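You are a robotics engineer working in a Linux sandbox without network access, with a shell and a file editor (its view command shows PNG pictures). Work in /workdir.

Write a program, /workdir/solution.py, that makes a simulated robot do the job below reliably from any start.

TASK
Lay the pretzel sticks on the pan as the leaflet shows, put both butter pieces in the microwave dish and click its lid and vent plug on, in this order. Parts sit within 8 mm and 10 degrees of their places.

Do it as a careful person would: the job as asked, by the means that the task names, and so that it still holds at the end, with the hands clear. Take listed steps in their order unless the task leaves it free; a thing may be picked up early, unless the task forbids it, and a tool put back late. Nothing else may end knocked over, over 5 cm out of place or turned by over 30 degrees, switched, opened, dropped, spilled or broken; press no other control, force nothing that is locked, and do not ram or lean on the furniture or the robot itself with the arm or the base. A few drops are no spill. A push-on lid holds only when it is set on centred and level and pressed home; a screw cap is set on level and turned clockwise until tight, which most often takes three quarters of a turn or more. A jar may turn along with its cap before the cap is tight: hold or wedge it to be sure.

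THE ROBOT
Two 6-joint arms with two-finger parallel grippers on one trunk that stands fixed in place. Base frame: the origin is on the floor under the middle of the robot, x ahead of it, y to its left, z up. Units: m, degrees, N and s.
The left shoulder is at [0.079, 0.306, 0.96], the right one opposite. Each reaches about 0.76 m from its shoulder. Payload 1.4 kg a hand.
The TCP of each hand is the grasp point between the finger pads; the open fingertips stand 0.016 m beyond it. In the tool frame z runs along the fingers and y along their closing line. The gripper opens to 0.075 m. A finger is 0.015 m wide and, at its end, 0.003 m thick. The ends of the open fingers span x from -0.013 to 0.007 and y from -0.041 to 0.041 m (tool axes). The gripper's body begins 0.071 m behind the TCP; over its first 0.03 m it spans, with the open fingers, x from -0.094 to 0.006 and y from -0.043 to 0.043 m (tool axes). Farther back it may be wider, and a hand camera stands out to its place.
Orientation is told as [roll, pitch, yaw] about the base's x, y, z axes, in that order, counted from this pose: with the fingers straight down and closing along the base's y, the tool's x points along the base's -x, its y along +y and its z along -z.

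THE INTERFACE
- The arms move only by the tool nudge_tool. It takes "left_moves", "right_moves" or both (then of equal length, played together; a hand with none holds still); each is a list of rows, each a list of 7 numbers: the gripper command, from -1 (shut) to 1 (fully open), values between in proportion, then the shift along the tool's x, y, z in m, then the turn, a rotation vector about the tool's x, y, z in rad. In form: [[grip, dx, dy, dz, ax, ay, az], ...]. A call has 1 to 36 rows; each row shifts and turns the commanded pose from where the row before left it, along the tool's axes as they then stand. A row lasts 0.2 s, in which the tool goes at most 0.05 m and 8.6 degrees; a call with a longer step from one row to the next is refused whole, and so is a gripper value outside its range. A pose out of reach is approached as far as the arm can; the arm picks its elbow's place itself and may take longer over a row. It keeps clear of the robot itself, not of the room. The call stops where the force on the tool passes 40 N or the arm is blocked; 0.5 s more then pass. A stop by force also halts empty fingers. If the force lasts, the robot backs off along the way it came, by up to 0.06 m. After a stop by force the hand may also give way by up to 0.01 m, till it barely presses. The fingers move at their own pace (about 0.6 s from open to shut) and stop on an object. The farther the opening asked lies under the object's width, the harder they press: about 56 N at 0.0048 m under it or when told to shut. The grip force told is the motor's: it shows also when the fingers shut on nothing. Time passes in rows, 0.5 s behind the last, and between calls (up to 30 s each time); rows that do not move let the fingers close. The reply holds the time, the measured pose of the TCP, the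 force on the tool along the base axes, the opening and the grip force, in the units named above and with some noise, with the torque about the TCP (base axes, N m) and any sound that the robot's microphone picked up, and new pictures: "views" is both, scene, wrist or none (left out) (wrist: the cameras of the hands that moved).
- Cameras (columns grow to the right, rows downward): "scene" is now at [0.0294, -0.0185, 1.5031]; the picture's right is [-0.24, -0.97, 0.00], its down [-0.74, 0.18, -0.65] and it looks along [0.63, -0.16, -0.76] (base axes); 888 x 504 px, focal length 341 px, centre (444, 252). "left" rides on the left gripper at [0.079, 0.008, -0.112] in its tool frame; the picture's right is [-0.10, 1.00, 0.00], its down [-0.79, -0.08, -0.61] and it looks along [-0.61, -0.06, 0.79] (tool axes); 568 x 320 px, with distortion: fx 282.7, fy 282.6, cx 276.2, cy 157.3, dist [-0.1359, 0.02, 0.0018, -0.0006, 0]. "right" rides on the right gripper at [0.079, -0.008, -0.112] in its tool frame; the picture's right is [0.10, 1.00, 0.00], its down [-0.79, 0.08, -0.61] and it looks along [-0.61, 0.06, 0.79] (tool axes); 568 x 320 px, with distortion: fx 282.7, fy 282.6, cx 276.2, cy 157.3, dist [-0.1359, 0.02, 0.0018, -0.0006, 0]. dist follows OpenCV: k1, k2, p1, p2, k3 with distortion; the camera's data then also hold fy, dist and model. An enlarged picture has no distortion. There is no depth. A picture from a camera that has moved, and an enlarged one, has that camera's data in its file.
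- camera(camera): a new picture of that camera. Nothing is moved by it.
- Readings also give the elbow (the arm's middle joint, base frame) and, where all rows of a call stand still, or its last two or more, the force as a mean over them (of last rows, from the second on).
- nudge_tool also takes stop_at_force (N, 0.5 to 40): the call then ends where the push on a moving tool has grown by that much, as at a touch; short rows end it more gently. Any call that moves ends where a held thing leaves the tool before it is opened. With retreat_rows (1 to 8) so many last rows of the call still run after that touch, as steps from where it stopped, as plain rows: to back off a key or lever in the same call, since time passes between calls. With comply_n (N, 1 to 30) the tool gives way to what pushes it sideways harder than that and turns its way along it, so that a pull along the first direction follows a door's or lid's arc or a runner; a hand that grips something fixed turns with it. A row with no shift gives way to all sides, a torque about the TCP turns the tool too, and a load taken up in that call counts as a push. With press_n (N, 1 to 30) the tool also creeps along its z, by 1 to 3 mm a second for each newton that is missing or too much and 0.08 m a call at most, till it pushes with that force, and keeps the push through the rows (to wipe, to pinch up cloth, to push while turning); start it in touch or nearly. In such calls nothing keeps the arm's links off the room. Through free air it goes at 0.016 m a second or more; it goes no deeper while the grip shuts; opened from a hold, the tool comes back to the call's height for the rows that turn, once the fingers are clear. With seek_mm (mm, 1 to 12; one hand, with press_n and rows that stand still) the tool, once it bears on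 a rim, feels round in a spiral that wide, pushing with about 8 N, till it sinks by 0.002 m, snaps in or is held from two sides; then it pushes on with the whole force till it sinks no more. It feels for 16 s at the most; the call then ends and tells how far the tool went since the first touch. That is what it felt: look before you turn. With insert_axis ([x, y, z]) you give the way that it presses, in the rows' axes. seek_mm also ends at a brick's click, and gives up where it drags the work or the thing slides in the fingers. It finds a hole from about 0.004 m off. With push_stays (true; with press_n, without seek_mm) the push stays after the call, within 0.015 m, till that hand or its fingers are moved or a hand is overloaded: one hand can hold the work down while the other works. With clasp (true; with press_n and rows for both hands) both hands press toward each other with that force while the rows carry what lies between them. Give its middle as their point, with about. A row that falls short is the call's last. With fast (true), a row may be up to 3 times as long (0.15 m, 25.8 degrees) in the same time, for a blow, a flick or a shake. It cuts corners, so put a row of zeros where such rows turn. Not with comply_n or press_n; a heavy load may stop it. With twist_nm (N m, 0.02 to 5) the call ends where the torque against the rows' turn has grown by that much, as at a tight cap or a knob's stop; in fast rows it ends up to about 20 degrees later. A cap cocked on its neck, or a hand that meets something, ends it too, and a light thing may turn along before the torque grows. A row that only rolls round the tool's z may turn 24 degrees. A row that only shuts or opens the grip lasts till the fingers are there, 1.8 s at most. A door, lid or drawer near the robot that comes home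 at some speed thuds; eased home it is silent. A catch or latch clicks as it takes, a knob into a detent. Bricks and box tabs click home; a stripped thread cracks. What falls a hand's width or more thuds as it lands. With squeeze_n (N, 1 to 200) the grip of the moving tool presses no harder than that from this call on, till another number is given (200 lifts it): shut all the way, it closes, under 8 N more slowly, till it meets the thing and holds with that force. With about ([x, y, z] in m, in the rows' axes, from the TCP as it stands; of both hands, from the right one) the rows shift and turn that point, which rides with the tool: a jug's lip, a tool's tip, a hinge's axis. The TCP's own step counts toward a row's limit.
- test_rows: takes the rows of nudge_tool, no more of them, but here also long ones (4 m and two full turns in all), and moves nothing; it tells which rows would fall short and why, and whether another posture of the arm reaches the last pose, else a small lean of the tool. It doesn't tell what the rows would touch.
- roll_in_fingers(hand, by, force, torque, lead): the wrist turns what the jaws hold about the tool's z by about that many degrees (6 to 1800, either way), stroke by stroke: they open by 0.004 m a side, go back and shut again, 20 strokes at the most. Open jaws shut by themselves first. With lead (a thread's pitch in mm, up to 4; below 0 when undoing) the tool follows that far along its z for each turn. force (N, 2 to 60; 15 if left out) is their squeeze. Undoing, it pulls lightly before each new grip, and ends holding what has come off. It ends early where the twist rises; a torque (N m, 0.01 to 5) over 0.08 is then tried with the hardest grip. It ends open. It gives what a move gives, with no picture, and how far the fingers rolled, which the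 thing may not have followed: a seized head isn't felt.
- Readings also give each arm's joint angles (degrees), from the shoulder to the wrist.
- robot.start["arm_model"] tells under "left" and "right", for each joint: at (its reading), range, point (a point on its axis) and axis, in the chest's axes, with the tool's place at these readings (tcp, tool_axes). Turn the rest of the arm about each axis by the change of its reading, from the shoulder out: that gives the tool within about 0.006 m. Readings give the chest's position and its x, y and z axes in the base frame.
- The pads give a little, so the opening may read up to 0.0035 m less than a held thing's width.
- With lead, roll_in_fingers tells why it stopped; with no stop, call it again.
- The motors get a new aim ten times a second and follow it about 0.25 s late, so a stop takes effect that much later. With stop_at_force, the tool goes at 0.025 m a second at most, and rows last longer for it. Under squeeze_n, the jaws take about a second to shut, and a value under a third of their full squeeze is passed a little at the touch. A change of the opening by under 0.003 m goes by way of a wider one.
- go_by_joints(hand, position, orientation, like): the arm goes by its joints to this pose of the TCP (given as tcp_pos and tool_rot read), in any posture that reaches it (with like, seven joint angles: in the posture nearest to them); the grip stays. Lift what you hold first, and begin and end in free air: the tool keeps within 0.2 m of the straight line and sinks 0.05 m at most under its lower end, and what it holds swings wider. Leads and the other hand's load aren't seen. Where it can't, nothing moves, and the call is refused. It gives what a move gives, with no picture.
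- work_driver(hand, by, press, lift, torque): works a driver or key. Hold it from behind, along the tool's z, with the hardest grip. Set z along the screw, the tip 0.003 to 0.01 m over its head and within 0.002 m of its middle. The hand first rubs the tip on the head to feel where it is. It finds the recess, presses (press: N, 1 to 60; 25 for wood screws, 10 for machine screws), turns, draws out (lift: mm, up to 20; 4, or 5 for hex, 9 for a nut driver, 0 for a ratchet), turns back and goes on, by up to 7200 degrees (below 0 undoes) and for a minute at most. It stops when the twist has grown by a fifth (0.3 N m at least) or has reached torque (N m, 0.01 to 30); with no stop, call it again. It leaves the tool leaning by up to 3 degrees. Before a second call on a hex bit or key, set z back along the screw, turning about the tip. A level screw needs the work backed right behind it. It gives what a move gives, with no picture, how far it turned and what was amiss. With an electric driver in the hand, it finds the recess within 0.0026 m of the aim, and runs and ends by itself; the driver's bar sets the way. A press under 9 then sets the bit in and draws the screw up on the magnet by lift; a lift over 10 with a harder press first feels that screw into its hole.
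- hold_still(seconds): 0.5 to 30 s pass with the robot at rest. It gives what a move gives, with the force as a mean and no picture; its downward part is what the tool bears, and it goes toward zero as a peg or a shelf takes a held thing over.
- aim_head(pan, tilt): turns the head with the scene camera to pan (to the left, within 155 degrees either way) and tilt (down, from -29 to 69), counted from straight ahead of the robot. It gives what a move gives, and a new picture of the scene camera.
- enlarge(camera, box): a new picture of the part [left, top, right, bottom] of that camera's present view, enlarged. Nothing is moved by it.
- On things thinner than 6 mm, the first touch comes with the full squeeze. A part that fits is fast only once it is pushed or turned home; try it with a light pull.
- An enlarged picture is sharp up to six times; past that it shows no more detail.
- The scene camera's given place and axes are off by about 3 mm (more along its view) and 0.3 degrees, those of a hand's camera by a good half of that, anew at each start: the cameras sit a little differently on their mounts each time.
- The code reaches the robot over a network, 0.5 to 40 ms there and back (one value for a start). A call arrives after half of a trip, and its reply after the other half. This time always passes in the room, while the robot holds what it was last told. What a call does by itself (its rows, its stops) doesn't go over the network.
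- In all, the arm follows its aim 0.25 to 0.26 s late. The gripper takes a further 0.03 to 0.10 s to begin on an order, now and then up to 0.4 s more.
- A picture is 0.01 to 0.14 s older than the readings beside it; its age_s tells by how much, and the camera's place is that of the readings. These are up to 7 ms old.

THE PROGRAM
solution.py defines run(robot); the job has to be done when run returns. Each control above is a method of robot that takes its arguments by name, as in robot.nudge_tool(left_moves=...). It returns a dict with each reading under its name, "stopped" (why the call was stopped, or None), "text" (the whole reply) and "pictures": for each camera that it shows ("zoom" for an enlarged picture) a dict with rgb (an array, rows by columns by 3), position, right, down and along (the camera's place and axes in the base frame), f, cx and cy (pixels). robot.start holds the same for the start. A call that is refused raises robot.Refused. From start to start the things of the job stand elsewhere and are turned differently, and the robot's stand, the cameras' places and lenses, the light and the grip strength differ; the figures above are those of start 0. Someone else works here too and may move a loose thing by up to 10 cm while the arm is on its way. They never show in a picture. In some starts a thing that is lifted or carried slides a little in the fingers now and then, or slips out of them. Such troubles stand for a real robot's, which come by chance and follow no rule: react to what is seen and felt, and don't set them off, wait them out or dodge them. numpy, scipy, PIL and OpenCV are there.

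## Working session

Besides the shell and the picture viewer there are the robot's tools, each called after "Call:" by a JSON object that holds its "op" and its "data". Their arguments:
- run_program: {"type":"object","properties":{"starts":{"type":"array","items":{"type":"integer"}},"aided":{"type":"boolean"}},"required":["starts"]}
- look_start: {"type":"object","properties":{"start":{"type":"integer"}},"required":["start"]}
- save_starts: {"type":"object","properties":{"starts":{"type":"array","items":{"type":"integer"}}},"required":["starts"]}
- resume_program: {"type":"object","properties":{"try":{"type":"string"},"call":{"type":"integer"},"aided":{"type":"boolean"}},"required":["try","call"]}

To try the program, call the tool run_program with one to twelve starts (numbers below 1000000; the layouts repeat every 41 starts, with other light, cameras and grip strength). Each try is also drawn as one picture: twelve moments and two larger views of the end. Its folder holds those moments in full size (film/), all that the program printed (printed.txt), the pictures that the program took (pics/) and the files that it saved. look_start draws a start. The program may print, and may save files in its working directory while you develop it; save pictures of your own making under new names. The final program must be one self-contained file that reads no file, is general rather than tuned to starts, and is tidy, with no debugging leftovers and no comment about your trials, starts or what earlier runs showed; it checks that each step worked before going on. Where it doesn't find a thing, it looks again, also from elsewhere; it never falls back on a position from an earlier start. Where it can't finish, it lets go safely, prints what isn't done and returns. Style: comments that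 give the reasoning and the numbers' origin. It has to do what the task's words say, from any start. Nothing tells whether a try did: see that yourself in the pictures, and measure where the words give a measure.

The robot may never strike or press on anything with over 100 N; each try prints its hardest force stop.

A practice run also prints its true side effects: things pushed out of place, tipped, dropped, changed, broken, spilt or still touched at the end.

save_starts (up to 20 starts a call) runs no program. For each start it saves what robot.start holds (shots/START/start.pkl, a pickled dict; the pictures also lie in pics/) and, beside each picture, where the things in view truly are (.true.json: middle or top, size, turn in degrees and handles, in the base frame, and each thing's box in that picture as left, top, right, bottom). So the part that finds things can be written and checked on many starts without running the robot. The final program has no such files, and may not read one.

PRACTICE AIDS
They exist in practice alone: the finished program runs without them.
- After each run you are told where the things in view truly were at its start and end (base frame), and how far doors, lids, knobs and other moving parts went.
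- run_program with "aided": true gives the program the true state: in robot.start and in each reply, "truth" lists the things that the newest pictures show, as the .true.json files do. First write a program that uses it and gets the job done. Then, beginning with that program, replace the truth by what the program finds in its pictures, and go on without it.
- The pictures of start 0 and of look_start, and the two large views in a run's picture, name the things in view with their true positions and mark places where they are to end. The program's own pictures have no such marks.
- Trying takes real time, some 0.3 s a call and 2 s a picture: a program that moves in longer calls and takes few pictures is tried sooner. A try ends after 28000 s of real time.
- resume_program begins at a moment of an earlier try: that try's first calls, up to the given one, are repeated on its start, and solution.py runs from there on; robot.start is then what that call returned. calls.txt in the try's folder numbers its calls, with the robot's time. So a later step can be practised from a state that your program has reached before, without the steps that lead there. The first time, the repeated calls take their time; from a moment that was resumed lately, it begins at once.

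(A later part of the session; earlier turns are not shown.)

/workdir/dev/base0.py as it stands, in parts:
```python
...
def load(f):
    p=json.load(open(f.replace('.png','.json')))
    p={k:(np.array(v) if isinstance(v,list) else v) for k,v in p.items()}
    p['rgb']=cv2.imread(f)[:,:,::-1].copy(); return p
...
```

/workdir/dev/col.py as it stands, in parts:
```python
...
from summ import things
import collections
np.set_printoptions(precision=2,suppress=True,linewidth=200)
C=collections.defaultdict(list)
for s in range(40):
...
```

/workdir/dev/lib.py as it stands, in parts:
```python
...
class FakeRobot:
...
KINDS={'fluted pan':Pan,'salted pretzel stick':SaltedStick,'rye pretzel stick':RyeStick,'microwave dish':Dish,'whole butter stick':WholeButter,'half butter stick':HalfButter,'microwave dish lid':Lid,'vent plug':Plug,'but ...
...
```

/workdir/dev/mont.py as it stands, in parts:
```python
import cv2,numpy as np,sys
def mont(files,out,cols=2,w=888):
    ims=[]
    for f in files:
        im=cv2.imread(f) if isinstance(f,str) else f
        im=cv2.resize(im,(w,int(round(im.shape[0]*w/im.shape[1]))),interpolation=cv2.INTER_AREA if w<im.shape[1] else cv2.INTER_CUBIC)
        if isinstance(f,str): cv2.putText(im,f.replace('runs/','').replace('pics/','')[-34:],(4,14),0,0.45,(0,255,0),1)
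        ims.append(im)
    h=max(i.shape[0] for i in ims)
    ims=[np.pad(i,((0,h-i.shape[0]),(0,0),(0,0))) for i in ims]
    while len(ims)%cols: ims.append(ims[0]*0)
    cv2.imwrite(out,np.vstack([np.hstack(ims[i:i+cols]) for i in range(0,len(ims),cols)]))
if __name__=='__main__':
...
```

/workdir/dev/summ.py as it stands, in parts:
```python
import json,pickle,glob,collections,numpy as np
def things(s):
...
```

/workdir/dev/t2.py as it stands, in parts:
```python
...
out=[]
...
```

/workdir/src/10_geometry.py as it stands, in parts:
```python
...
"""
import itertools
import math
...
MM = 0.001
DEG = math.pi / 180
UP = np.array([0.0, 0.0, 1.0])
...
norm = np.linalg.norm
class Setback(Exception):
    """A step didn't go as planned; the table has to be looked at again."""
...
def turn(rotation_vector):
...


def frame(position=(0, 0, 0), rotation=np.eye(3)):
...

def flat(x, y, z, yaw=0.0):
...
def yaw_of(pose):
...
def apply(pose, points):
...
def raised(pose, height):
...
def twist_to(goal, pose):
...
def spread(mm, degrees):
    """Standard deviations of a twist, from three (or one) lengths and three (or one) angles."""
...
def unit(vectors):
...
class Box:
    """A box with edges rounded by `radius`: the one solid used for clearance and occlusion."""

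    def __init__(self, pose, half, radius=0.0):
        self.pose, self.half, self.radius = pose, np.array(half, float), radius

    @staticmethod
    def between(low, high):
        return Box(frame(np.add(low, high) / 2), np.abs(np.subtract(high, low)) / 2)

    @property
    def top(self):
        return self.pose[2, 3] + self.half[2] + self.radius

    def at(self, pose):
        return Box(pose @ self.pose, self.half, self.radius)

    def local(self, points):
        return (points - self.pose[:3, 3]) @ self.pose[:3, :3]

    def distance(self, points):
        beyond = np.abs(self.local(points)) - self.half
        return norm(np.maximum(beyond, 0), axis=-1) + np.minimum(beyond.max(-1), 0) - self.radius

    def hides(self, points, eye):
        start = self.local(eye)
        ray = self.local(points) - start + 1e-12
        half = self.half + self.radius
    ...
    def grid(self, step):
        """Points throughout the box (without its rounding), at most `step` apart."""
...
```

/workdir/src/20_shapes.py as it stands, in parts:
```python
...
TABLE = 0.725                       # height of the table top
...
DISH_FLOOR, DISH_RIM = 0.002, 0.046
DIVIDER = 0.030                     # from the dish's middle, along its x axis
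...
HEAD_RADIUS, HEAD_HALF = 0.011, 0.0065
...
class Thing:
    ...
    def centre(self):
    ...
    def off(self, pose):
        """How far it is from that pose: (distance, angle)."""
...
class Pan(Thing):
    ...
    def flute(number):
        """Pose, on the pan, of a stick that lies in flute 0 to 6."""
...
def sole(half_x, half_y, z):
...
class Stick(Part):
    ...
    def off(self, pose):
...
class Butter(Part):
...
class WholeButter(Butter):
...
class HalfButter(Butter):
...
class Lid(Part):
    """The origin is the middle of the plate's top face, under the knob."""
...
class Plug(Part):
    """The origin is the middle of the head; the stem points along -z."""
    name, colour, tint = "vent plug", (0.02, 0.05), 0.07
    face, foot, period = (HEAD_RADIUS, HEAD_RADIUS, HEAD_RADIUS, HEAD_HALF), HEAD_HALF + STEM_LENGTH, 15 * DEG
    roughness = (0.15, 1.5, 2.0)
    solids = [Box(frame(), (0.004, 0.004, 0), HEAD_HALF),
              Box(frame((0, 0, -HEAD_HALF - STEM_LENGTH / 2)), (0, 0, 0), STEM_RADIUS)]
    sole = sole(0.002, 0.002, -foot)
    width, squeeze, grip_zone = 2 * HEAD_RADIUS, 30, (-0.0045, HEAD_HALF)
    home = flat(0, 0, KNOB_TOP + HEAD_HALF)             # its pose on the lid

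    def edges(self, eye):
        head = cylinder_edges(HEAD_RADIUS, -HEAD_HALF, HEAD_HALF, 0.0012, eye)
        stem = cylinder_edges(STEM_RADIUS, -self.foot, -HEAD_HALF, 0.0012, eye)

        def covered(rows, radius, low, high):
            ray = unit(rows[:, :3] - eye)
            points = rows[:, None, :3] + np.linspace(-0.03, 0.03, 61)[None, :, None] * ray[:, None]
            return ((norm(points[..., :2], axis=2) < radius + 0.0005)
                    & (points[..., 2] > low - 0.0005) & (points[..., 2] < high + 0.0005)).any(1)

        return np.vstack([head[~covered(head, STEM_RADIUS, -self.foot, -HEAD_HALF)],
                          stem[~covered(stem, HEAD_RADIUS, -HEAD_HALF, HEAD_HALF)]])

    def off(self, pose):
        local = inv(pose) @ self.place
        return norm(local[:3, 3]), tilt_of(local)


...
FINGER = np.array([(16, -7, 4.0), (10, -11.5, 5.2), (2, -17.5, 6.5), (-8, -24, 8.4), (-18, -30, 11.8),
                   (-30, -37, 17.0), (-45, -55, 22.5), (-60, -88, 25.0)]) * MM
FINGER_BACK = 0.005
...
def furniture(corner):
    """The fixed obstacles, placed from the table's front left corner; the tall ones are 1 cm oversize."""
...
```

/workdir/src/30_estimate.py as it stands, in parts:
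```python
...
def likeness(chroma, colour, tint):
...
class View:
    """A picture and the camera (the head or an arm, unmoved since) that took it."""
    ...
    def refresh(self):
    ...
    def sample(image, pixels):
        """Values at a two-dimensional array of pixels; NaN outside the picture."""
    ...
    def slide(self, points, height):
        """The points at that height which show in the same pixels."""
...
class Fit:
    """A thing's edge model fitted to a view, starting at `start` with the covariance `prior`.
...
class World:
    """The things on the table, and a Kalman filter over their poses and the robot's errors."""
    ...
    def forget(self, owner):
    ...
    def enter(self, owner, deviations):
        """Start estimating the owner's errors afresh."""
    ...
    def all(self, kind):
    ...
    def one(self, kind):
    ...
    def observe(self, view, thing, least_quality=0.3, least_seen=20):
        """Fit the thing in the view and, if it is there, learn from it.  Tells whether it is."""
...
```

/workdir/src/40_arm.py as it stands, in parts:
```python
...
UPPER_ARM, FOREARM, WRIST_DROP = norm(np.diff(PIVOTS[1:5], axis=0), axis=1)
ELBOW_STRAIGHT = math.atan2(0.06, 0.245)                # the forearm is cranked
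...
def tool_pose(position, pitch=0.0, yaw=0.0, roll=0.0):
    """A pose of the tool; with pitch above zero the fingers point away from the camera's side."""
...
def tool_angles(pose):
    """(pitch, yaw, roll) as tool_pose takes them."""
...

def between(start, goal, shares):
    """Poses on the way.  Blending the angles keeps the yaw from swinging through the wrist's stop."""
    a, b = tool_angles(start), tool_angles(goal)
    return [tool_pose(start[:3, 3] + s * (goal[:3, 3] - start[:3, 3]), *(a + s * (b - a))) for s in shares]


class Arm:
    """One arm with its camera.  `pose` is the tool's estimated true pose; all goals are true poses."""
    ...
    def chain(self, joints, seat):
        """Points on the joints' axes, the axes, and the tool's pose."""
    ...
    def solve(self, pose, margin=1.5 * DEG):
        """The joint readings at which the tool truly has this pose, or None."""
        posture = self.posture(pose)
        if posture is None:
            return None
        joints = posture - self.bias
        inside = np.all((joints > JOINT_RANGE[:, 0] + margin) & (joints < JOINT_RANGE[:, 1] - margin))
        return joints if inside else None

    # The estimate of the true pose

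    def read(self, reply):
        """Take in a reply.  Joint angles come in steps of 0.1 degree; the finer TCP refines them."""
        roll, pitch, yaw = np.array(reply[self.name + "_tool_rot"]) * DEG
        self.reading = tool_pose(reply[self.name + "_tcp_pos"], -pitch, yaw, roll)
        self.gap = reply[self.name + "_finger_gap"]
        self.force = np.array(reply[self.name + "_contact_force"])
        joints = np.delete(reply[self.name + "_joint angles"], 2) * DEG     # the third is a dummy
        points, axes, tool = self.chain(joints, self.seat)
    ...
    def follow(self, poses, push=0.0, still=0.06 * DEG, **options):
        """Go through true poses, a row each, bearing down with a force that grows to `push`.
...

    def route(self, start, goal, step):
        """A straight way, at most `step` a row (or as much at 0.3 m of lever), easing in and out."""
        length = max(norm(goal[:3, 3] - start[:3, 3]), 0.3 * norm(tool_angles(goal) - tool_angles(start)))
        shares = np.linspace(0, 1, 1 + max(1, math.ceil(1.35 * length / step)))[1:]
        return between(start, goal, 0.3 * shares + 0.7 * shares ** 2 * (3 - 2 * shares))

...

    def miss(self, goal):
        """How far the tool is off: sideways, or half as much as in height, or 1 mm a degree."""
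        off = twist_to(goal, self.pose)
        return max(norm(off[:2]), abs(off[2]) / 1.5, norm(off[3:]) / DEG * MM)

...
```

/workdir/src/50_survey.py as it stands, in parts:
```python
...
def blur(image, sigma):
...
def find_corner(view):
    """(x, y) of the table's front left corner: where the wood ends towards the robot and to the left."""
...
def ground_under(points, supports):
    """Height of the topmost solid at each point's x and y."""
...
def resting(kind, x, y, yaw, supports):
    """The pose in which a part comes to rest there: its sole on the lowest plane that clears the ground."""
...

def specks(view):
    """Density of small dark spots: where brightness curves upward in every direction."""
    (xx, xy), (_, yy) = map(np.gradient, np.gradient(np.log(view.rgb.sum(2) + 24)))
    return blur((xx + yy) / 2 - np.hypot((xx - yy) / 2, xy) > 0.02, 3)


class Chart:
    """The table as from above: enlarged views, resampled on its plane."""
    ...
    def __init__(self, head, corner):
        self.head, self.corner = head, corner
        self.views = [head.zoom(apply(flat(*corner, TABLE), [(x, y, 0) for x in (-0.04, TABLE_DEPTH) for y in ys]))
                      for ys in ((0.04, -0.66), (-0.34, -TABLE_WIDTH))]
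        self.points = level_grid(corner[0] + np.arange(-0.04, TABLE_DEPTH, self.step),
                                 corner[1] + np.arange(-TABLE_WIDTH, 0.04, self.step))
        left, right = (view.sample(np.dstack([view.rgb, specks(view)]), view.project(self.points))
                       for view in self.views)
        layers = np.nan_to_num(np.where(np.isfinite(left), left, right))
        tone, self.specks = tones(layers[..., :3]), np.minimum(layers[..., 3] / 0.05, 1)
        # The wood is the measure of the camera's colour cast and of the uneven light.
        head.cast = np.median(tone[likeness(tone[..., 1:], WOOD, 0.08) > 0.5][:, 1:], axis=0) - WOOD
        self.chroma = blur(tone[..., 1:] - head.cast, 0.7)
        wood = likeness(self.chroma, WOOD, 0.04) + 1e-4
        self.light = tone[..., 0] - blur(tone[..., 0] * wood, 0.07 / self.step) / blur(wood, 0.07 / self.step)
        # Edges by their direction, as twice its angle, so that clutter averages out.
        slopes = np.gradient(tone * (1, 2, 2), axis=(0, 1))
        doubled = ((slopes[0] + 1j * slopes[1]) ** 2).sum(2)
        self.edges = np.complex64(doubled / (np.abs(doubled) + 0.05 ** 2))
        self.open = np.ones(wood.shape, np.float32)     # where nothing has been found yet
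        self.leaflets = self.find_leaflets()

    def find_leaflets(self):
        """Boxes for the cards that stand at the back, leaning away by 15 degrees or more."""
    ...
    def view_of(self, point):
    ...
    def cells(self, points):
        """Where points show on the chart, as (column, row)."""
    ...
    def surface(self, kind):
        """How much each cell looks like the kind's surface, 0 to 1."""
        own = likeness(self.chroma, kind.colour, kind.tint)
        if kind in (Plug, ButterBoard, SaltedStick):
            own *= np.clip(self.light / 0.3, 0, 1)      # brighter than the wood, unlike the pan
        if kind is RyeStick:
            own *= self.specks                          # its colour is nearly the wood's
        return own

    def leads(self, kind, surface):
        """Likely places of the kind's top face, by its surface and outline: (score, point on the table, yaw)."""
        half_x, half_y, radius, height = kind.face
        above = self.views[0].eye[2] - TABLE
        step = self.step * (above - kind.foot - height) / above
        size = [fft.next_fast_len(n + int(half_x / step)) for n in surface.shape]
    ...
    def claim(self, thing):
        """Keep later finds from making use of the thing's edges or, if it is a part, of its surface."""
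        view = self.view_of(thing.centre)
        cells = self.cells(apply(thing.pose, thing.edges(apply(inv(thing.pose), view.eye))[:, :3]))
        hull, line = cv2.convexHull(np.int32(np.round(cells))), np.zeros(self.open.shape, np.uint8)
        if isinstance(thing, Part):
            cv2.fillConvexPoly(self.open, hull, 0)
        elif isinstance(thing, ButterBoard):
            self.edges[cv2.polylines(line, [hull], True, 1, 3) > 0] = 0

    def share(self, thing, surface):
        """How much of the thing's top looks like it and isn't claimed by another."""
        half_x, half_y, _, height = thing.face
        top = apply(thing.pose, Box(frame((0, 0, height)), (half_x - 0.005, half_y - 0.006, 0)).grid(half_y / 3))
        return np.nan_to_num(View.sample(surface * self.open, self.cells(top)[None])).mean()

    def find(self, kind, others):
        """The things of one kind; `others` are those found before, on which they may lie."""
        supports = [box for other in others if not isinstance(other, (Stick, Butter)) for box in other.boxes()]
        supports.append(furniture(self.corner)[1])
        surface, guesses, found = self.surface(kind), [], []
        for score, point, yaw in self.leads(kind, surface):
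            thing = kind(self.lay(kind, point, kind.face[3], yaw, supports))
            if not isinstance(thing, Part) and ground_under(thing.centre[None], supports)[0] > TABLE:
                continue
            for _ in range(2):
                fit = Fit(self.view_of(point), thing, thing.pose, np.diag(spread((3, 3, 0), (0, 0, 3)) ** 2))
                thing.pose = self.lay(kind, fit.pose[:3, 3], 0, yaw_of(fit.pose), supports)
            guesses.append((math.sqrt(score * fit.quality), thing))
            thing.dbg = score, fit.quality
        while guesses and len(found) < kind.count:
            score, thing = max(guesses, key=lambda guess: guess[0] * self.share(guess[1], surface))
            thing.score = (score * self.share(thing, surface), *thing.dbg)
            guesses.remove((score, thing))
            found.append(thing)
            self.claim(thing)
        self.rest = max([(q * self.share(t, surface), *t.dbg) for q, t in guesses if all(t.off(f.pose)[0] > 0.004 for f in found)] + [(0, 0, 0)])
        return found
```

```bash
cd /workdir && python3 - <<'E'
p='src/50_survey.py'; s=open(p).read()
s=s.replace('''        self.open = np.ones(wood.shape, np.float32)     # where nothing has been found yet
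        self.leaflets = self.find_leaflets()
''','''        self.open = np.ones(wood.shape, np.float32)     # where no part has been found yet
        self.leaflets = self.find_leaflets()
        self.bare = self.open.copy()                    # where nothing at all has
''')
s=s.replace('''            own *= self.specks                          # its colour is nearly the wood's
        return own
''','''            own *= self.specks                          # its colour is nearly the wood's
        if kind is ButterBoard:
            own = np.maximum(own, 0.7 * likeness(self.chroma, Butter.colour, Butter.tint))
        if kind is Plug:                                # even on white, it stands out from its shadow
            disc = cv2.getStructuringElement(cv2.MORPH_ELLIPSE, (15, 15))
            own *= np.minimum(cv2.morphologyEx(blur(self.light, 0.7), cv2.MORPH_TOPHAT, disc) / 0.12, 1)
        return own if issubclass(kind, Part) else own * self.bare
''')
s=s.replace('''        """Keep later finds from making use of the thing's edges or, if it is a part, of its surface."""''','''        """Keep later finds from making use of what this thing explains."""''')
s=s.replace('''        if isinstance(thing, Part):
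            cv2.fillConvexPoly(self.open, hull, 0)
        elif isinstance(thing, ButterBoard):
''','''        cv2.fillConvexPoly(self.open if isinstance(thing, Part) else self.bare, hull, 0)
        if isinstance(thing, ButterBoard):              # its white corners would pass for the plug
''')
s=s.replace('''            if not isinstance(thing, Part) and ground_under(thing.centre[None], supports)[0] > TABLE:
                continue
''','')
s=s.replace('''            guesses.append((math.sqrt(score * fit.quality), thing))
''','''            if kind is Plug and fit.quality < 0.6:
                fit = plug_stance(self.view_of(point), thing, supports)
                thing.pose = fit.pose
            guesses.append((math.sqrt(score * fit.quality), thing))
''')
s=s.replace('''            guesses.remove((score, thing))
''','''            if score * self.share(thing, surface) < 0.06:   # true finds score 0.12 to 0.8
                break
            guesses.remove((score, thing))
''')
s=s.replace('''def specks(view):''','''def plug_stance(view, plug, supports):
    """The best fit among the ways a plug can rest: on its stem, on its head, on both, or on its side."""
    ground, fits = ground_under(plug.centre[None], supports)[0], []
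    for tilt, height, turns in ((0, Plug.foot, 1), (180, HEAD_HALF, 1), (64, 0.0125, 8), (90, HEAD_RADIUS, 8)):
        for yaw in np.arange(turns) * 2 * math.pi / turns:
            pose = flat(*view.slide(plug.centre, ground + height), yaw) @ frame(rotation=turn((0, tilt * DEG, 0)))
            fits.append(Fit(view, plug, pose, np.diag(spread((2, 2, 0), (0, 0, 15 * (turns > 1))) ** 2)))
    # From above, standing and upturned look alike; standing is far likelier.
    return max(fits, key=lambda fit: fit.quality * (1.15 if fit is fits[0] else 1))


def specks(view):''')
s+='''
    def divider_shows(self, pose):
        """How much brighter than its surroundings the place of the dish's white divider is."""
        before, on, after = (View.sample(self.light, self.cells(apply(pose, sole(0, 0.01, 0.008) + (DIVIDER + x, 0, 0)))[None]).mean()
                             for x in (-0.008, 0, 0.008))
        return on - max(before, after)


def survey(world, head):
    """Find everything anew.  What hasn't moved keeps the finer estimate that the hands' cameras gave it."""
    head.wide.refresh()
    world.corner = find_corner(head.wide)
    chart = Chart(head, world.corner)
    world.fixed = furniture(world.corner) + chart.leaflets
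    covered = [thing for lid in world.all(Lid) for thing in world.all((Dish, Butter))
               if ground_under(thing.centre[None], lid.boxes())[0] > TABLE + DISH_RIM]
    found = []
    for kind in (Pan, DoughBoard, Dish, ButterBoard, Lid, WholeButter, HalfButter, SaltedStick, RyeStick, Plug):
        hidden = [thing for thing in covered if isinstance(thing, kind)]
        for thing in hidden:
            chart.claim(thing)
            found.append(thing)
        for thing in [] if hidden else chart.find(kind, found):
            twin = thing.pose @ flat(0, 0, 0, math.pi)
            if kind is Dish and chart.divider_shows(twin) > chart.divider_shows(thing.pose):
                thing.pose = twin
            same = [old for old in world.all(kind) if np.all(np.less(old.off(thing.pose), (0.006, 6 * DEG)))]
            found.append(same[0] if same else thing)
            found[-1].charted = thing
    for thing in world.things:
        if thing not in found:
            world.forget(thing)
    world.things = found
    for thing in found:
        if thing not in world.slots:
            # Its height and tilt are sure, unless it lies at the edge of something.
            supports = [box for other in found if other is not thing for box in other.boxes()]
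            around = apply(thing.pose, sole(thing.face[0], thing.face[1] - 0.005, 0))
            unsure = isinstance(thing, Part) and np.ptp(ground_under(around, supports)) > 0
            world.enter(thing, spread((8, 8, 2), (3, 3, 5)) if unsure else spread((8, 8, 0.3), (0.2, 0.2, 5)))
            world.observe(chart.view_of(thing.centre), thing, 0.1)
'''
open(p,'w').write(s)
E
cat > src/60_plan.py <<'E'
# ---------------------------------------------------------------------------------------------
# Planning: which arm, which grip, which way
# ---------------------------------------------------------------------------------------------

# How a gripped part meets its place: turned by one of its symmetries and a lean, raised by `lift`,
# with the fingers opened to `opening`.
Berth = collections.namedtuple("Berth", "cost turn lift opening")
# A part's way to `spot`, a pose on the thing `anchor` (None: in the base frame).  `grasp` is the
# tool's pose in the part's frame.
Plan = collections.namedtuple("Plan", "cost part arm grasp anchor spot")


def finger_outline(levels):
    """(z, x of the slanted edge, thickness) of a finger at these z."""
    return np.c_[levels, *(np.interp(levels, FINGER[::-1, 0], FINGER[::-1, k]) for k in (1, 2))]


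@functools.lru_cache(maxsize=None)
def hand_balls(gap_mm, side):
    """Balls (x, y, z, radius) that cover the gripper and its camera, in the tool frame."""
    half = gap_mm * MM / 2
    levels = np.array([16, 13, 10, 6, 2, -3, -8, -13, -18, -24, -30, -38, -46, -54]) * MM
    balls = [(x, s * (half + y), z, 0) for z, slant, thickness in finger_outline(levels) for s in (-1, 1)
             for y in ((thickness, 0) if z > 0 else (thickness,)) for x in np.linspace(slant, FINGER_BACK + MM, 4)]
    body = Box.between((-0.088, -0.045, -0.068), (0.003, 0.045, -0.13))
    balls += [(*point, 0.01) for point in body.grid(0.031)]
    return np.array(balls + [(x, 0.008 * side, -0.115, 0.017) for x in (0.03, 0.055, 0.079)])


def part_balls(part):
    """Balls that cover a part, in its own frame."""
    return np.array([(*point, solid.radius) for solid in part.solids for point in solid.grid(0.012)])


def moved_balls(pose, balls):
    return np.c_[apply(pose, balls[:, :3]), balls[:, 3]]


@functools.lru_cache(maxsize=None)
def grasps(kind):
    """The ways to grip a kind of part, best first: (cost, tool pose in its frame)."""
    pad = np.array([(x, 0, z) for z, slant, _ in finger_outline(np.arange(16, -20, -1) * MM)
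                    for x in np.arange(FINGER_BACK, slant, -MM)])
    spins = np.arange(12) * 15 * DEG if kind is Lid else [0]    # its knob is round
    options = []
    # Pitching the fingers outward adds reach, until the camera meets the table at 40 degrees.
    for pitch, offset, spin in itertools.product(np.arange(-30, 41, 5), kind.offsets, spins):
        points = apply(tool_pose((0, 0, 0), pitch * DEG), pad)
        rise = kind.grip_zone[0] - points[:, 2].min()
        middle = points[points[:, 2] + rise < kind.grip_zone[1], 0].mean()
        # At 15 degrees the hand's weight takes up the wrist's play.  Gripped off its middle, a part may swing.
        cost = ((pitch - 15) / 20) ** 2 + (offset / 0.03) ** 2 + abs(math.cos(spin)) * (kind is Lid)
        options.append((cost, flat(0, 0, 0, spin) @ tool_pose((offset - middle, 0, rise), pitch * DEG)))
    return sorted(options, key=lambda option: option[0])


def backed(pose, distance):
    """The pose from which the fingers come down along their own plane."""
    way = unit(UP - pose[2, 1] * pose[:3, 1])
    return frame(pose[:3, 3] + distance * way, pose[:3, :3])


def cheapest(options):
    return min((option for option in options if option), key=lambda option: option[0], default=None)


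class Planner:
    """Plans for one part among all other things as they now lie.  Costs are rough measures of risk."""

    def __init__(self, world, part=None):
        self.world, self.part, self.known = world, part, {}
        boxes = world.fixed + [box for thing in world.things if thing is not part for box in thing.boxes()]
        self.poses, self.halves, self.radii = (np.float32([getattr(box, field) for box in boxes])
                                               for field in ("pose", "half", "radius"))

    def gaps(self, balls):
        """The least distance of each obstacle from these balls."""
        balls = np.float32(balls)
        beyond = np.abs((balls[:, :3] - self.poses[:, None, :3, 3]) @ self.poses[:, :3, :3]) - self.halves[:, None]
        x, y, z = np.moveaxis(beyond, -1, 0)
        distance = np.sqrt(np.maximum(x, 0) ** 2 + np.maximum(y, 0) ** 2 + np.maximum(z, 0) ** 2)
        return (distance + np.minimum(np.maximum(np.maximum(x, y), z), 0) - balls[:, 3]).min(1) - self.radii

    def hand_gaps(self, arm, pose, gap, load=None):
        """The same for an arm at this pose, and for what it holds; None if it can't get there."""
        joints = arm.solve(pose)
        if joints is None:
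            return None
        balls = hand_balls(round(gap / MM), arm.side)
        if load:
            balls = np.vstack([balls, moved_balls(load.pose, part_balls(load))])
        elbow, upper, lower = arm.chain(joints, arm.seat)[0][2:5]
        wrist = [(*point, 0.06) for point in (lower, upper, 0.7 * upper + 0.3 * elbow)]
        return self.gaps(np.vstack([moved_balls(pose, balls), wrist]))

    def turns(self, arm, place, grasp):
        """The symmetries and leans in which the arm reaches the part at that place: (cost, turn)."""
        options = []
        for spin, lean in itertools.product(np.arange(0, 2 * math.pi - 0.01, self.part.period), self.part.leans):
            turned = frame(rotation=turn((0, 0, spin)) @ turn((lean, 0, 0)))
            pose = place @ turned @ grasp
            spare = min(arm.spare_reach(pose), arm.spare_reach(raised(pose, 0.05))) if pose[2, 2] < -0.6 else 0
            if spare > 0.001:
                options.append(((lean / max(self.part.leans[-1], DEG)) ** 2 * 2 + 4 * math.exp(-spare / 0.008), turned))
        return sorted(options, key=lambda option: option[0])

    def berth(self, arm, place, grasp, taking):
        """The best way to take the part from that place or to let go of it there, or None."""
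        key = (arm, place.tobytes(), grasp.tobytes(), taking)
        if key not in self.known:
            # A wide opening forgives a wrong estimate; a lift makes the grip shallower or the fall deeper.
            rooms = ((0.02, 0), (0.014, 0.5), (0.009, 1.8)) if taking else ((0.007, 0),)
            lifts = np.arange(5 if taking else 8) * 0.0015
            best = Berth(math.inf, None, None, None)
            for (cost, turned), lift, (room, price) in itertools.product(self.turns(arm, place, grasp), lifts, rooms):
                cost += price + ((lift / 0.0022) ** 2 if taking else lift / 0.001)
                if cost < best.cost:
                    gaps = self.hand_gaps(arm, raised(place @ turned @ grasp, lift), self.part.width + room)
                    if gaps is not None and gaps.min() > 0:
                        cost += (5 if taking else 1) * np.exp(-gaps / 0.002).sum()
                        best = cheapest([best, Berth(cost, turned, lift, self.part.width + room)])
            self.known[key] = best if best.cost < math.inf else None
        return self.known[key]

    def direct(self, arms, start, anchor, spot, limit=math.inf):
        """The best plan that takes the part from `start` to the spot in one grip, or None."""
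        goal, best = spot if anchor is None else anchor.place @ spot, None
        for (cost, grasp), arm in itertools.product(grasps(type(self.part)), arms):
            for place, taking in ((start, True), (goal, False)):
                berth = self.berth(arm, place, grasp, taking) if cost < limit else None
                cost += berth.cost if berth else math.inf
            if cost < limit:
                best, limit = Plan(cost, self.part, arm, grasp, anchor, spot), cost
        return best

    def able(self, arms, place, taking):
        return [arm for arm in arms if any(self.berth(arm, place, grasp, taking) for _, grasp in grasps(type(self.part)))]

    def free_spots(self, near):
        """Poses on the table or the dough board with room round the part, those nearest `near` first."""
        kind, balls, spots = type(self.part), part_balls(self.part), []
        boards = [box for board in self.world.all(DoughBoard) for box in board.boxes()]
        table = self.world.fixed[0]
        for x, y, yaw in itertools.product(np.arange(0.035, 0.3, 0.015), np.arange(-0.95, -0.05, 0.025), np.arange(4) * 45 * DEG):
            spot = flat(*(self.world.corner + (x, y)), TABLE, yaw)
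            ends = apply(spot, [(-kind.face[0], 0, 0), (kind.face[0], 0, 0)])
            ground = ground_under(ends, boards)
            if np.ptp(ground) == 0 and np.all(table.distance(ends + (-0.01, 0.01, 0)) < MM):
                spot = raised(spot, ground[0] - TABLE + kind.foot)
                around = self.gaps(moved_balls(spot, balls))[self.poses[:, 2, 3] + self.halves[:, 2] + self.radii > ground[0] + MM]
                if around.min() > 0.012:
                    spots.append((near(spot[:3, 3]) - min(around.min(), 0.03), spot))
        return [spot for _, spot in sorted(spots, key=lambda entry: entry[0])]

    def relay(self, arms, anchor, spot):
        """The first leg of a way in two grips, by a free spot where the other arm or grip takes over."""
        givers, takers = self.able(arms, self.part.place, True), self.able(arms, anchor.place @ spot, False)
        if not givers or not takers:
            return None

        def stretch(point):
            return max(0.42, *(min(norm(point[:2] - arm.seat[:2, 3]) for arm in some) for some in (givers, takers))
                       ) + 0.05 * norm(point - self.part.centre)

        best, tried = None, []
        for stop in self.free_spots(stretch):
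            if any(norm(twist_to(stop, other)) < 0.04 for other in tried):
                continue
            tried.append(stop)
            limit = best.cost if best else math.inf
            first = self.direct(givers, self.part.place, None, stop, limit)
            second = first and self.direct(takers, stop, anchor, spot, limit - first.cost)
            if second:
                best = first._replace(cost=first.cost + second.cost)
            if len(tried) >= (10 if best else 40):
                break
        return best

    def viewpoint(self, arm, goal):
        """A pose clear of everything, over the goal and drawn back so that the camera sees all of the part."""
        back = unit(goal[:3, 0] * (1, 1, 0))
        options = []
        for height, shift in itertools.product((0.045, 0.06, 0.075), (0.0, 0.015) if arm.held else (0.04, 0.02, 0.0)):
            pose = frame(goal[:3, 3] + height * UP + shift * back, goal[:3, :3])
            gaps = self.hand_gaps(arm, pose, arm.gap if arm.held else arm.opening, arm.held)
            if gaps is not None:
                options.append((-min(gaps.min(), 0.014), pose))
        if not options:
            raise Setback(f"the {arm.name} arm can't get over its goal")
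        return cheapest(options)[1]

    def way(self, arm, goal):
        """Corner poses of a way to the goal: up, across and down, no higher than the obstacles ask."""
        start, options = arm.pose, []
        for height, inset in itertools.product(TABLE + np.array([0, 0.075, 0.1, 0.14, 0.2]), (0, 0.07, 0.16)):
            first, last = (raised(pose, max(0, height - pose[2, 3])) for pose in (start, goal))
            middle = between(first, last, [0.5])[0]
            middle[0, 3] -= inset
            corners = [start, first, middle, last, goal]
            cost = 10 * sum(norm(b[:3, 3] - a[:3, 3]) for a, b in zip(corners, corners[1:]))
            limit = cheapest(options)[0] if options else math.inf
            for pose in arm.route(corners, 0.02):
                gaps = self.hand_gaps(arm, pose, max(arm.gap, arm.opening), arm.held) if cost < limit else None
                cost += math.inf if gaps is None else 5 * math.exp(-gaps.min() / 0.005)
            if cost < limit:
                options.append((cost, corners))
        if not options:
            raise Setback(f"the {arm.name} arm finds no way")
        return cheapest(options)[1]
E
python3 - <<'E'
p='/workdir/src/40_arm.py'; s=open(p).read()
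a=s.index('    def route('); b=s.index('    def miss(')
s=s[:a]+'''    @staticmethod
    def route(corners, step):
        """Straight legs through these poses, at most `step` a row (turns count at 0.3 m of lever), easing in and out."""
        lengths = [max(norm(b[:3, 3] - a[:3, 3]), 0.3 * norm(tool_angles(b) - tool_angles(a)), 1e-9)
                   for a, b in zip(corners, corners[1:])]
        shares = np.linspace(0, 1, 1 + math.ceil(1.35 * sum(lengths) / step))[1:]
        eased = (0.3 * shares + 0.7 * shares ** 2 * (3 - 2 * shares)) * sum(lengths)
        legs = np.minimum(np.interp(eased, np.cumsum([0] + lengths), range(len(corners))), len(lengths) - 1e-9)
        return [between(corners[int(leg)], corners[int(leg) + 1], leg % 1) for leg in legs]

    def move(self, goal, step=0.012, **options):
        return self.follow(self.route([self.pose, goal], step), **options)

'''+s[b:]
s=s.replace('''def between(start, goal, shares):
    """Poses on the way.''','''def between(start, goal, share):
    """A pose on the way.''').replace('''    return [tool_pose(start[:3, 3] + s * (goal[:3, 3] - start[:3, 3]), *(a + s * (b - a))) for s in shares]''','''    return tool_pose(start[:3, 3] + share * (goal[:3, 3] - start[:3, 3]), *(a + share * (b - a)))''')
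s=s.replace('''    # The estimate of the true pose
''','''    def spare_reach(self, pose):
        """How much farther the arm could stretch at this pose; 0 if a joint would be near its stop."""
        joints = self.solve(pose, 4 * DEG)
        if joints is None:
            return 0.0
        return (UPPER_ARM + FOREARM) * (1 - math.cos((joints[2] + self.bias[2] - ELBOW_STRAIGHT) / 2))

    # The estimate of the true pose
''')
open(p,'w').write(s)
p='/workdir/src/60_plan.py'; s=open(p).read()
s=s.replace('between(first, last, [0.5])[0]','between(first, last, 0.5)')
open(p,'w').write(s)
p='/workdir/src/10_geometry.py'; s=open(p).read()
s=s.replace('import itertools','import collections\nimport functools\nimport itertools')
open(p,'w').write(s)
E
python3 dev/t2.py 32 28 25 0 11 34 30 17 | grep -E 'corner|Plug|ButterB|Dish'
```

```text
32 corner [-3.881 -5.866] cast [-0.013  0.021] 2 8.4s 
  Dish        0.30(0.35 0.79)[-2 1 -0|-0 t0/0] next 0.12(0.19 0.33)
  ButterBoard 0.32(0.46 0.36)[-1 0 -0|1 t0/0] next 0.27(0.41 0.35)
  Plug        0.26(0.32 0.33)[-1 0 -4|-35 t64/0] next 0.21(0.20 0.38)
28 corner [-5.449 -2.558] cast [0.011 0.009] 2 7.7s 
  Dish        0.42(0.43 0.87)[-1 -2 -0|0 t0/0] next 0.29(0.31 0.69)
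  ButterBoard 0.26(0.40 0.39)[-1 -2 -0|-1 t0/0] next 0.19(0.32 0.32)
  Plug        0.77(0.74 0.89)[-3 1 0|71 t0/0] next 0.18(0.21 0.33)
25 corner [-1.693 -8.485] cast [-0.001  0.027] 2 8.4s 
  Dish        0.51(0.52 0.77)[1 -0 -0|1 t0/0] next 0.25(0.33 0.45)
  ButterBoard 0.46(0.56 0.58)[1 -1 -0|1 t0/0] next 0.29(0.42 0.38)
  Plug        0.23(0.42 0.78)[5 -0 -3|-56 t64/64] next 0.14(0.25 0.12)
0 corner [-3.408 -6.595] cast [-0.024 -0.05 ] 2 7.1s 
  Dish        0.36(0.37 0.89)[-0 -0 -0|0 t0/0] next 0.25(0.30 0.63)
  ButterBoard 0.24(0.36 0.39)[1 -2 -0|1 t0/0] next 0.17(0.28 0.29)
  Plug        0.74(0.74 0.88)[-1 0 0|-46 t0/0] next 0.25(0.20 0.39)
11 corner [ -1.614 -11.614] cast [-0.026 -0.038] 2 8.2s 
  Dish        0.29(0.39 0.69)[-1 1 -0|0 t0/0] next 0.24(0.32 0.58)
  ButterBoard 0.26(0.41 0.46)[2 0 -0|-0 t0/0] next 0.18(0.31 0.36)
  Plug        0.62(0.70 0.78)[-0 -0 0|-75 t0/0] next 0.12(0.20 0.25)
34 corner [-6.354 -1.073] cast [-0.015  0.017] 2 8.4s 
  Dish        0.18(0.23 0.87)[-1 -1 -0|-0 t0/0] next 0.14(0.22 0.46)
  ButterBoard 0.38(0.47 0.49)[-2 -1 -0|-0 t0/0] next 0.25(0.36 0.35)
  Plug        0.40(0.53 0.65)[-2 1 0|25 t0/0] next 0.17(0.18 0.25)
30 corner [-6.414 -5.441] cast [-0.005  0.027] 2 6.2s 
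  Dish        0.45(0.43 0.88)[0 -1 -0|0 t0/0] next 0.30(0.32 0.65)
  ButterBoard 0.39(0.52 0.42)[0 -1 -0|-1 t0/0] next 0.22(0.35 0.26)
  Plug        0.66(0.65 0.90)[-2 -0 0|80 t0/0] next 0.09(0.19 0.38)
17 corner [-2.307 -6.407] cast [-0.047  0.019] 2 5.5s 
  Dish        0.29(0.35 0.77)[-1 1 -0|0 t0/0] next 0.24(0.32 0.59)
  ButterBoard 0.29(0.47 0.41)[-1 2 -0|-1 t0/0] next 0.17(0.31 0.30)
  Plug        0.76(0.75 0.91)[-1 1 0|55 t0/0] next 0.02(0.20 0.33)
```

```bash
cd /workdir && python3 - <<'E'
p='src/50_survey.py'; s=open(p).read()
s=s.replace("guesses.append((math.sqrt(score * fit.quality), thing))","guesses.append((math.sqrt(score) * fit.quality, thing))")
s=s.replace("< 0.06:   # true finds score 0.12 to 0.8","< 0.03:   # true finds score 0.07 to 0.8")
s=s.replace('''        top = apply(thing.pose, Box(frame((0, 0, height)), (half_x - 0.005, half_y - 0.006, 0)).grid(half_y / 3))
''','''        top = Box(flat(*thing.centre + height * UP, yaw_of(thing.pose)), (half_x - 0.005, half_y - 0.006, 0)).grid(half_y / 3)
''')
open(p,'w').write(s)
p='src/20_shapes.py'; s=open(p).read()
s=s.replace("(HEAD_RADIUS, HEAD_RADIUS, HEAD_RADIUS, HEAD_HALF), HEAD","(0.012, 0.012, 0.012, 0.001), HEAD")
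open(p,'w').write(s)
E
cat > dev/t3.py <<'E'
exec(open('/workdir/dev/lib.py').read())
def truth_world(s):
    st=pickle.load(open(f'shots/{s}/start.pkl','rb')); r=FakeRobot([st]); w=World()
    arms=[Arm(r,w,n) for n in ('left','right')]
    T=true_things(s)
    rest=np.array([t['centre'] for t in T if t['name']=='plug rest'][0][:2]); w.corner=rest+[-.058,.643]; w.fixed=furniture(w.corner)
    for kind in (Pan,DoughBoard,Dish,ButterBoard,Lid,WholeButter,HalfButter,SaltedStick,RyeStick,Plug):
        for t in T:
            if KINDS.get(t['name']) is kind:
                sup=[b for o in w.all((DoughBoard,ButterBoard)) for b in o.boxes()]
                w.things.append(kind(resting(kind,*t['centre'][:2],t['yaw']*DEG,sup) if issubclass(kind,Part) else flat(*t['centre'][:2],TABLE,t['yaw']*DEG)))
    return w,arms
def tell(p): return '%s%.0f/%.0f:%.0f'%(p.arm.name[0].upper(),tool_angles(p.grasp)[0]/DEG,p.grasp[0,3]*1e3,p.cost)
if __name__=='__main__':
  for s in map(int,sys.argv[1:]):
    try: w,arms=truth_world(s); pan=w.one(Pan); dish=w.one(Dish); lid=w.one(Lid)
    except Exception as e: print(s,'skip',e); continue
    t0=time.time(); out=[]; done=[]
    steps=[(k,pan,Pan.flute(n)) for k in (SaltedStick,RyeStick) for n in k.flutes[::-1]]+[(WholeButter,dish,WholeButter.bay),(HalfButter,dish,HalfButter.bay),(Lid,dish,Lid.home),(Plug,lid,Plug.home)]
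    for kind,anchor,spot in steps:
        Ps=[Planner(w,t) for t in w.all(kind) if t not in done]
        if not Ps: out.append('none'); continue
        p=cheapest(P.direct(arms,P.part.place,anchor,spot) for P in Ps); txt=''
        if not p:
            for P in Ps:
                p=P.relay(arms,anchor,spot)
                if p: break
            if p:
                p.part.pose=p.spot; txt=tell(p)+'>'; p=Planner(w,p.part).direct(arms,p.part.place,anchor,spot)
        part=p.part if p else Ps[0].part
        out.append(txt+tell(p) if p else 'FAIL(%s)'%kind.__name__); part.pose=anchor.place@spot; done.append(part)
    print(s,'%.0fs'%(time.time()-t0),*out,flush=True)
E
(timeout 550 python3 dev/t3.py 0 5 14 25 34 > /tmp/a.txt 2>&1 &  timeout 550 python3 dev/t3.py 30 17 28 32 11 > /tmp/b.txt 2>&1; wait); cat /tmp/a.txt /tmp/b.txt
```

```text
0 12s R10/-4:9 L35/-22:13 L30/-21:10 L20/-5:9 L40/-37:14 L40/-22:11 L25/-21:9 R10/-5:0 R10/-5:0 R20/-0:0 R15/-4:0
5 38s L30/-21:12 L25/-21:9 L15/-4:8 FAIL(SaltedStick) R10/-4:8 L20/-20:9 L10/-4:9 R10/-5:0 R15/-5:0 R20/-0:0 R15/-4:0
14 29s L35/-22:11 L20/-5:9 L10/-4:9 L10/-4:9 R10/-4:8 L15/-19:9 L0/-18:26 R10/-5:0 R40/-21:8 R20/-0:0 R40/-7:2
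25 50s R20/-5:9 L20/-5:9 L10/-4:9 L10/-4:9 L25/-21:10 L15/-4:8 L5/-3:19 R10/-5:0 R40/-21:5 R25/-0:0 R15/-4:1
34 16s R25/-21:10 L40/-37:15 L40/-22:12 L25/-21:10 R40/-37:15 L40/-22:13 L35/-22:11 R15/-5:1 R10/-5:0 R30/-0:1 R15/-4:0
30 14s L20/-5:11>R30/-21:10 L40/-22:14 L40/-22:12 L30/-21:11 L40/-52:16 L40/-37:13 L35/-22:11 R15/-5:2 R20/-20:2 R40/2:3 R20/-5:0
17 34s R25/-21:10 L30/-6:12 L25/-21:9 L15/-4:9 L40/-22:14 L35/-22:11 L15/-19:20 R10/-5:0 R20/-20:1 R20/-0:0 R15/-4:0
28 20s R25/-6:9 L25/-6:9 L15/-4:8 FAIL(SaltedStick) L25/-21:9 L15/-4:9 L15/-4:8 R10/-5:0 R10/-5:0 R20/-0:0 R15/-4:0
32 16s R25/-36:10 L30/-21:10 L20/-5:9 L10/-4:9 L40/-22:11 L25/-6:9 L15/-4:8 R10/-5:0 R15/-5:0 R20/-0:0 R15/-4:0
11 33s L30/-6:12 L20/-5:9 L10/-4:9 L10/-4:9 R15/-4:8 L15/-4:8 L10/-19:9 R10/-5:0 R15/-5:0 R20/-0:0 R15/-4:0
```

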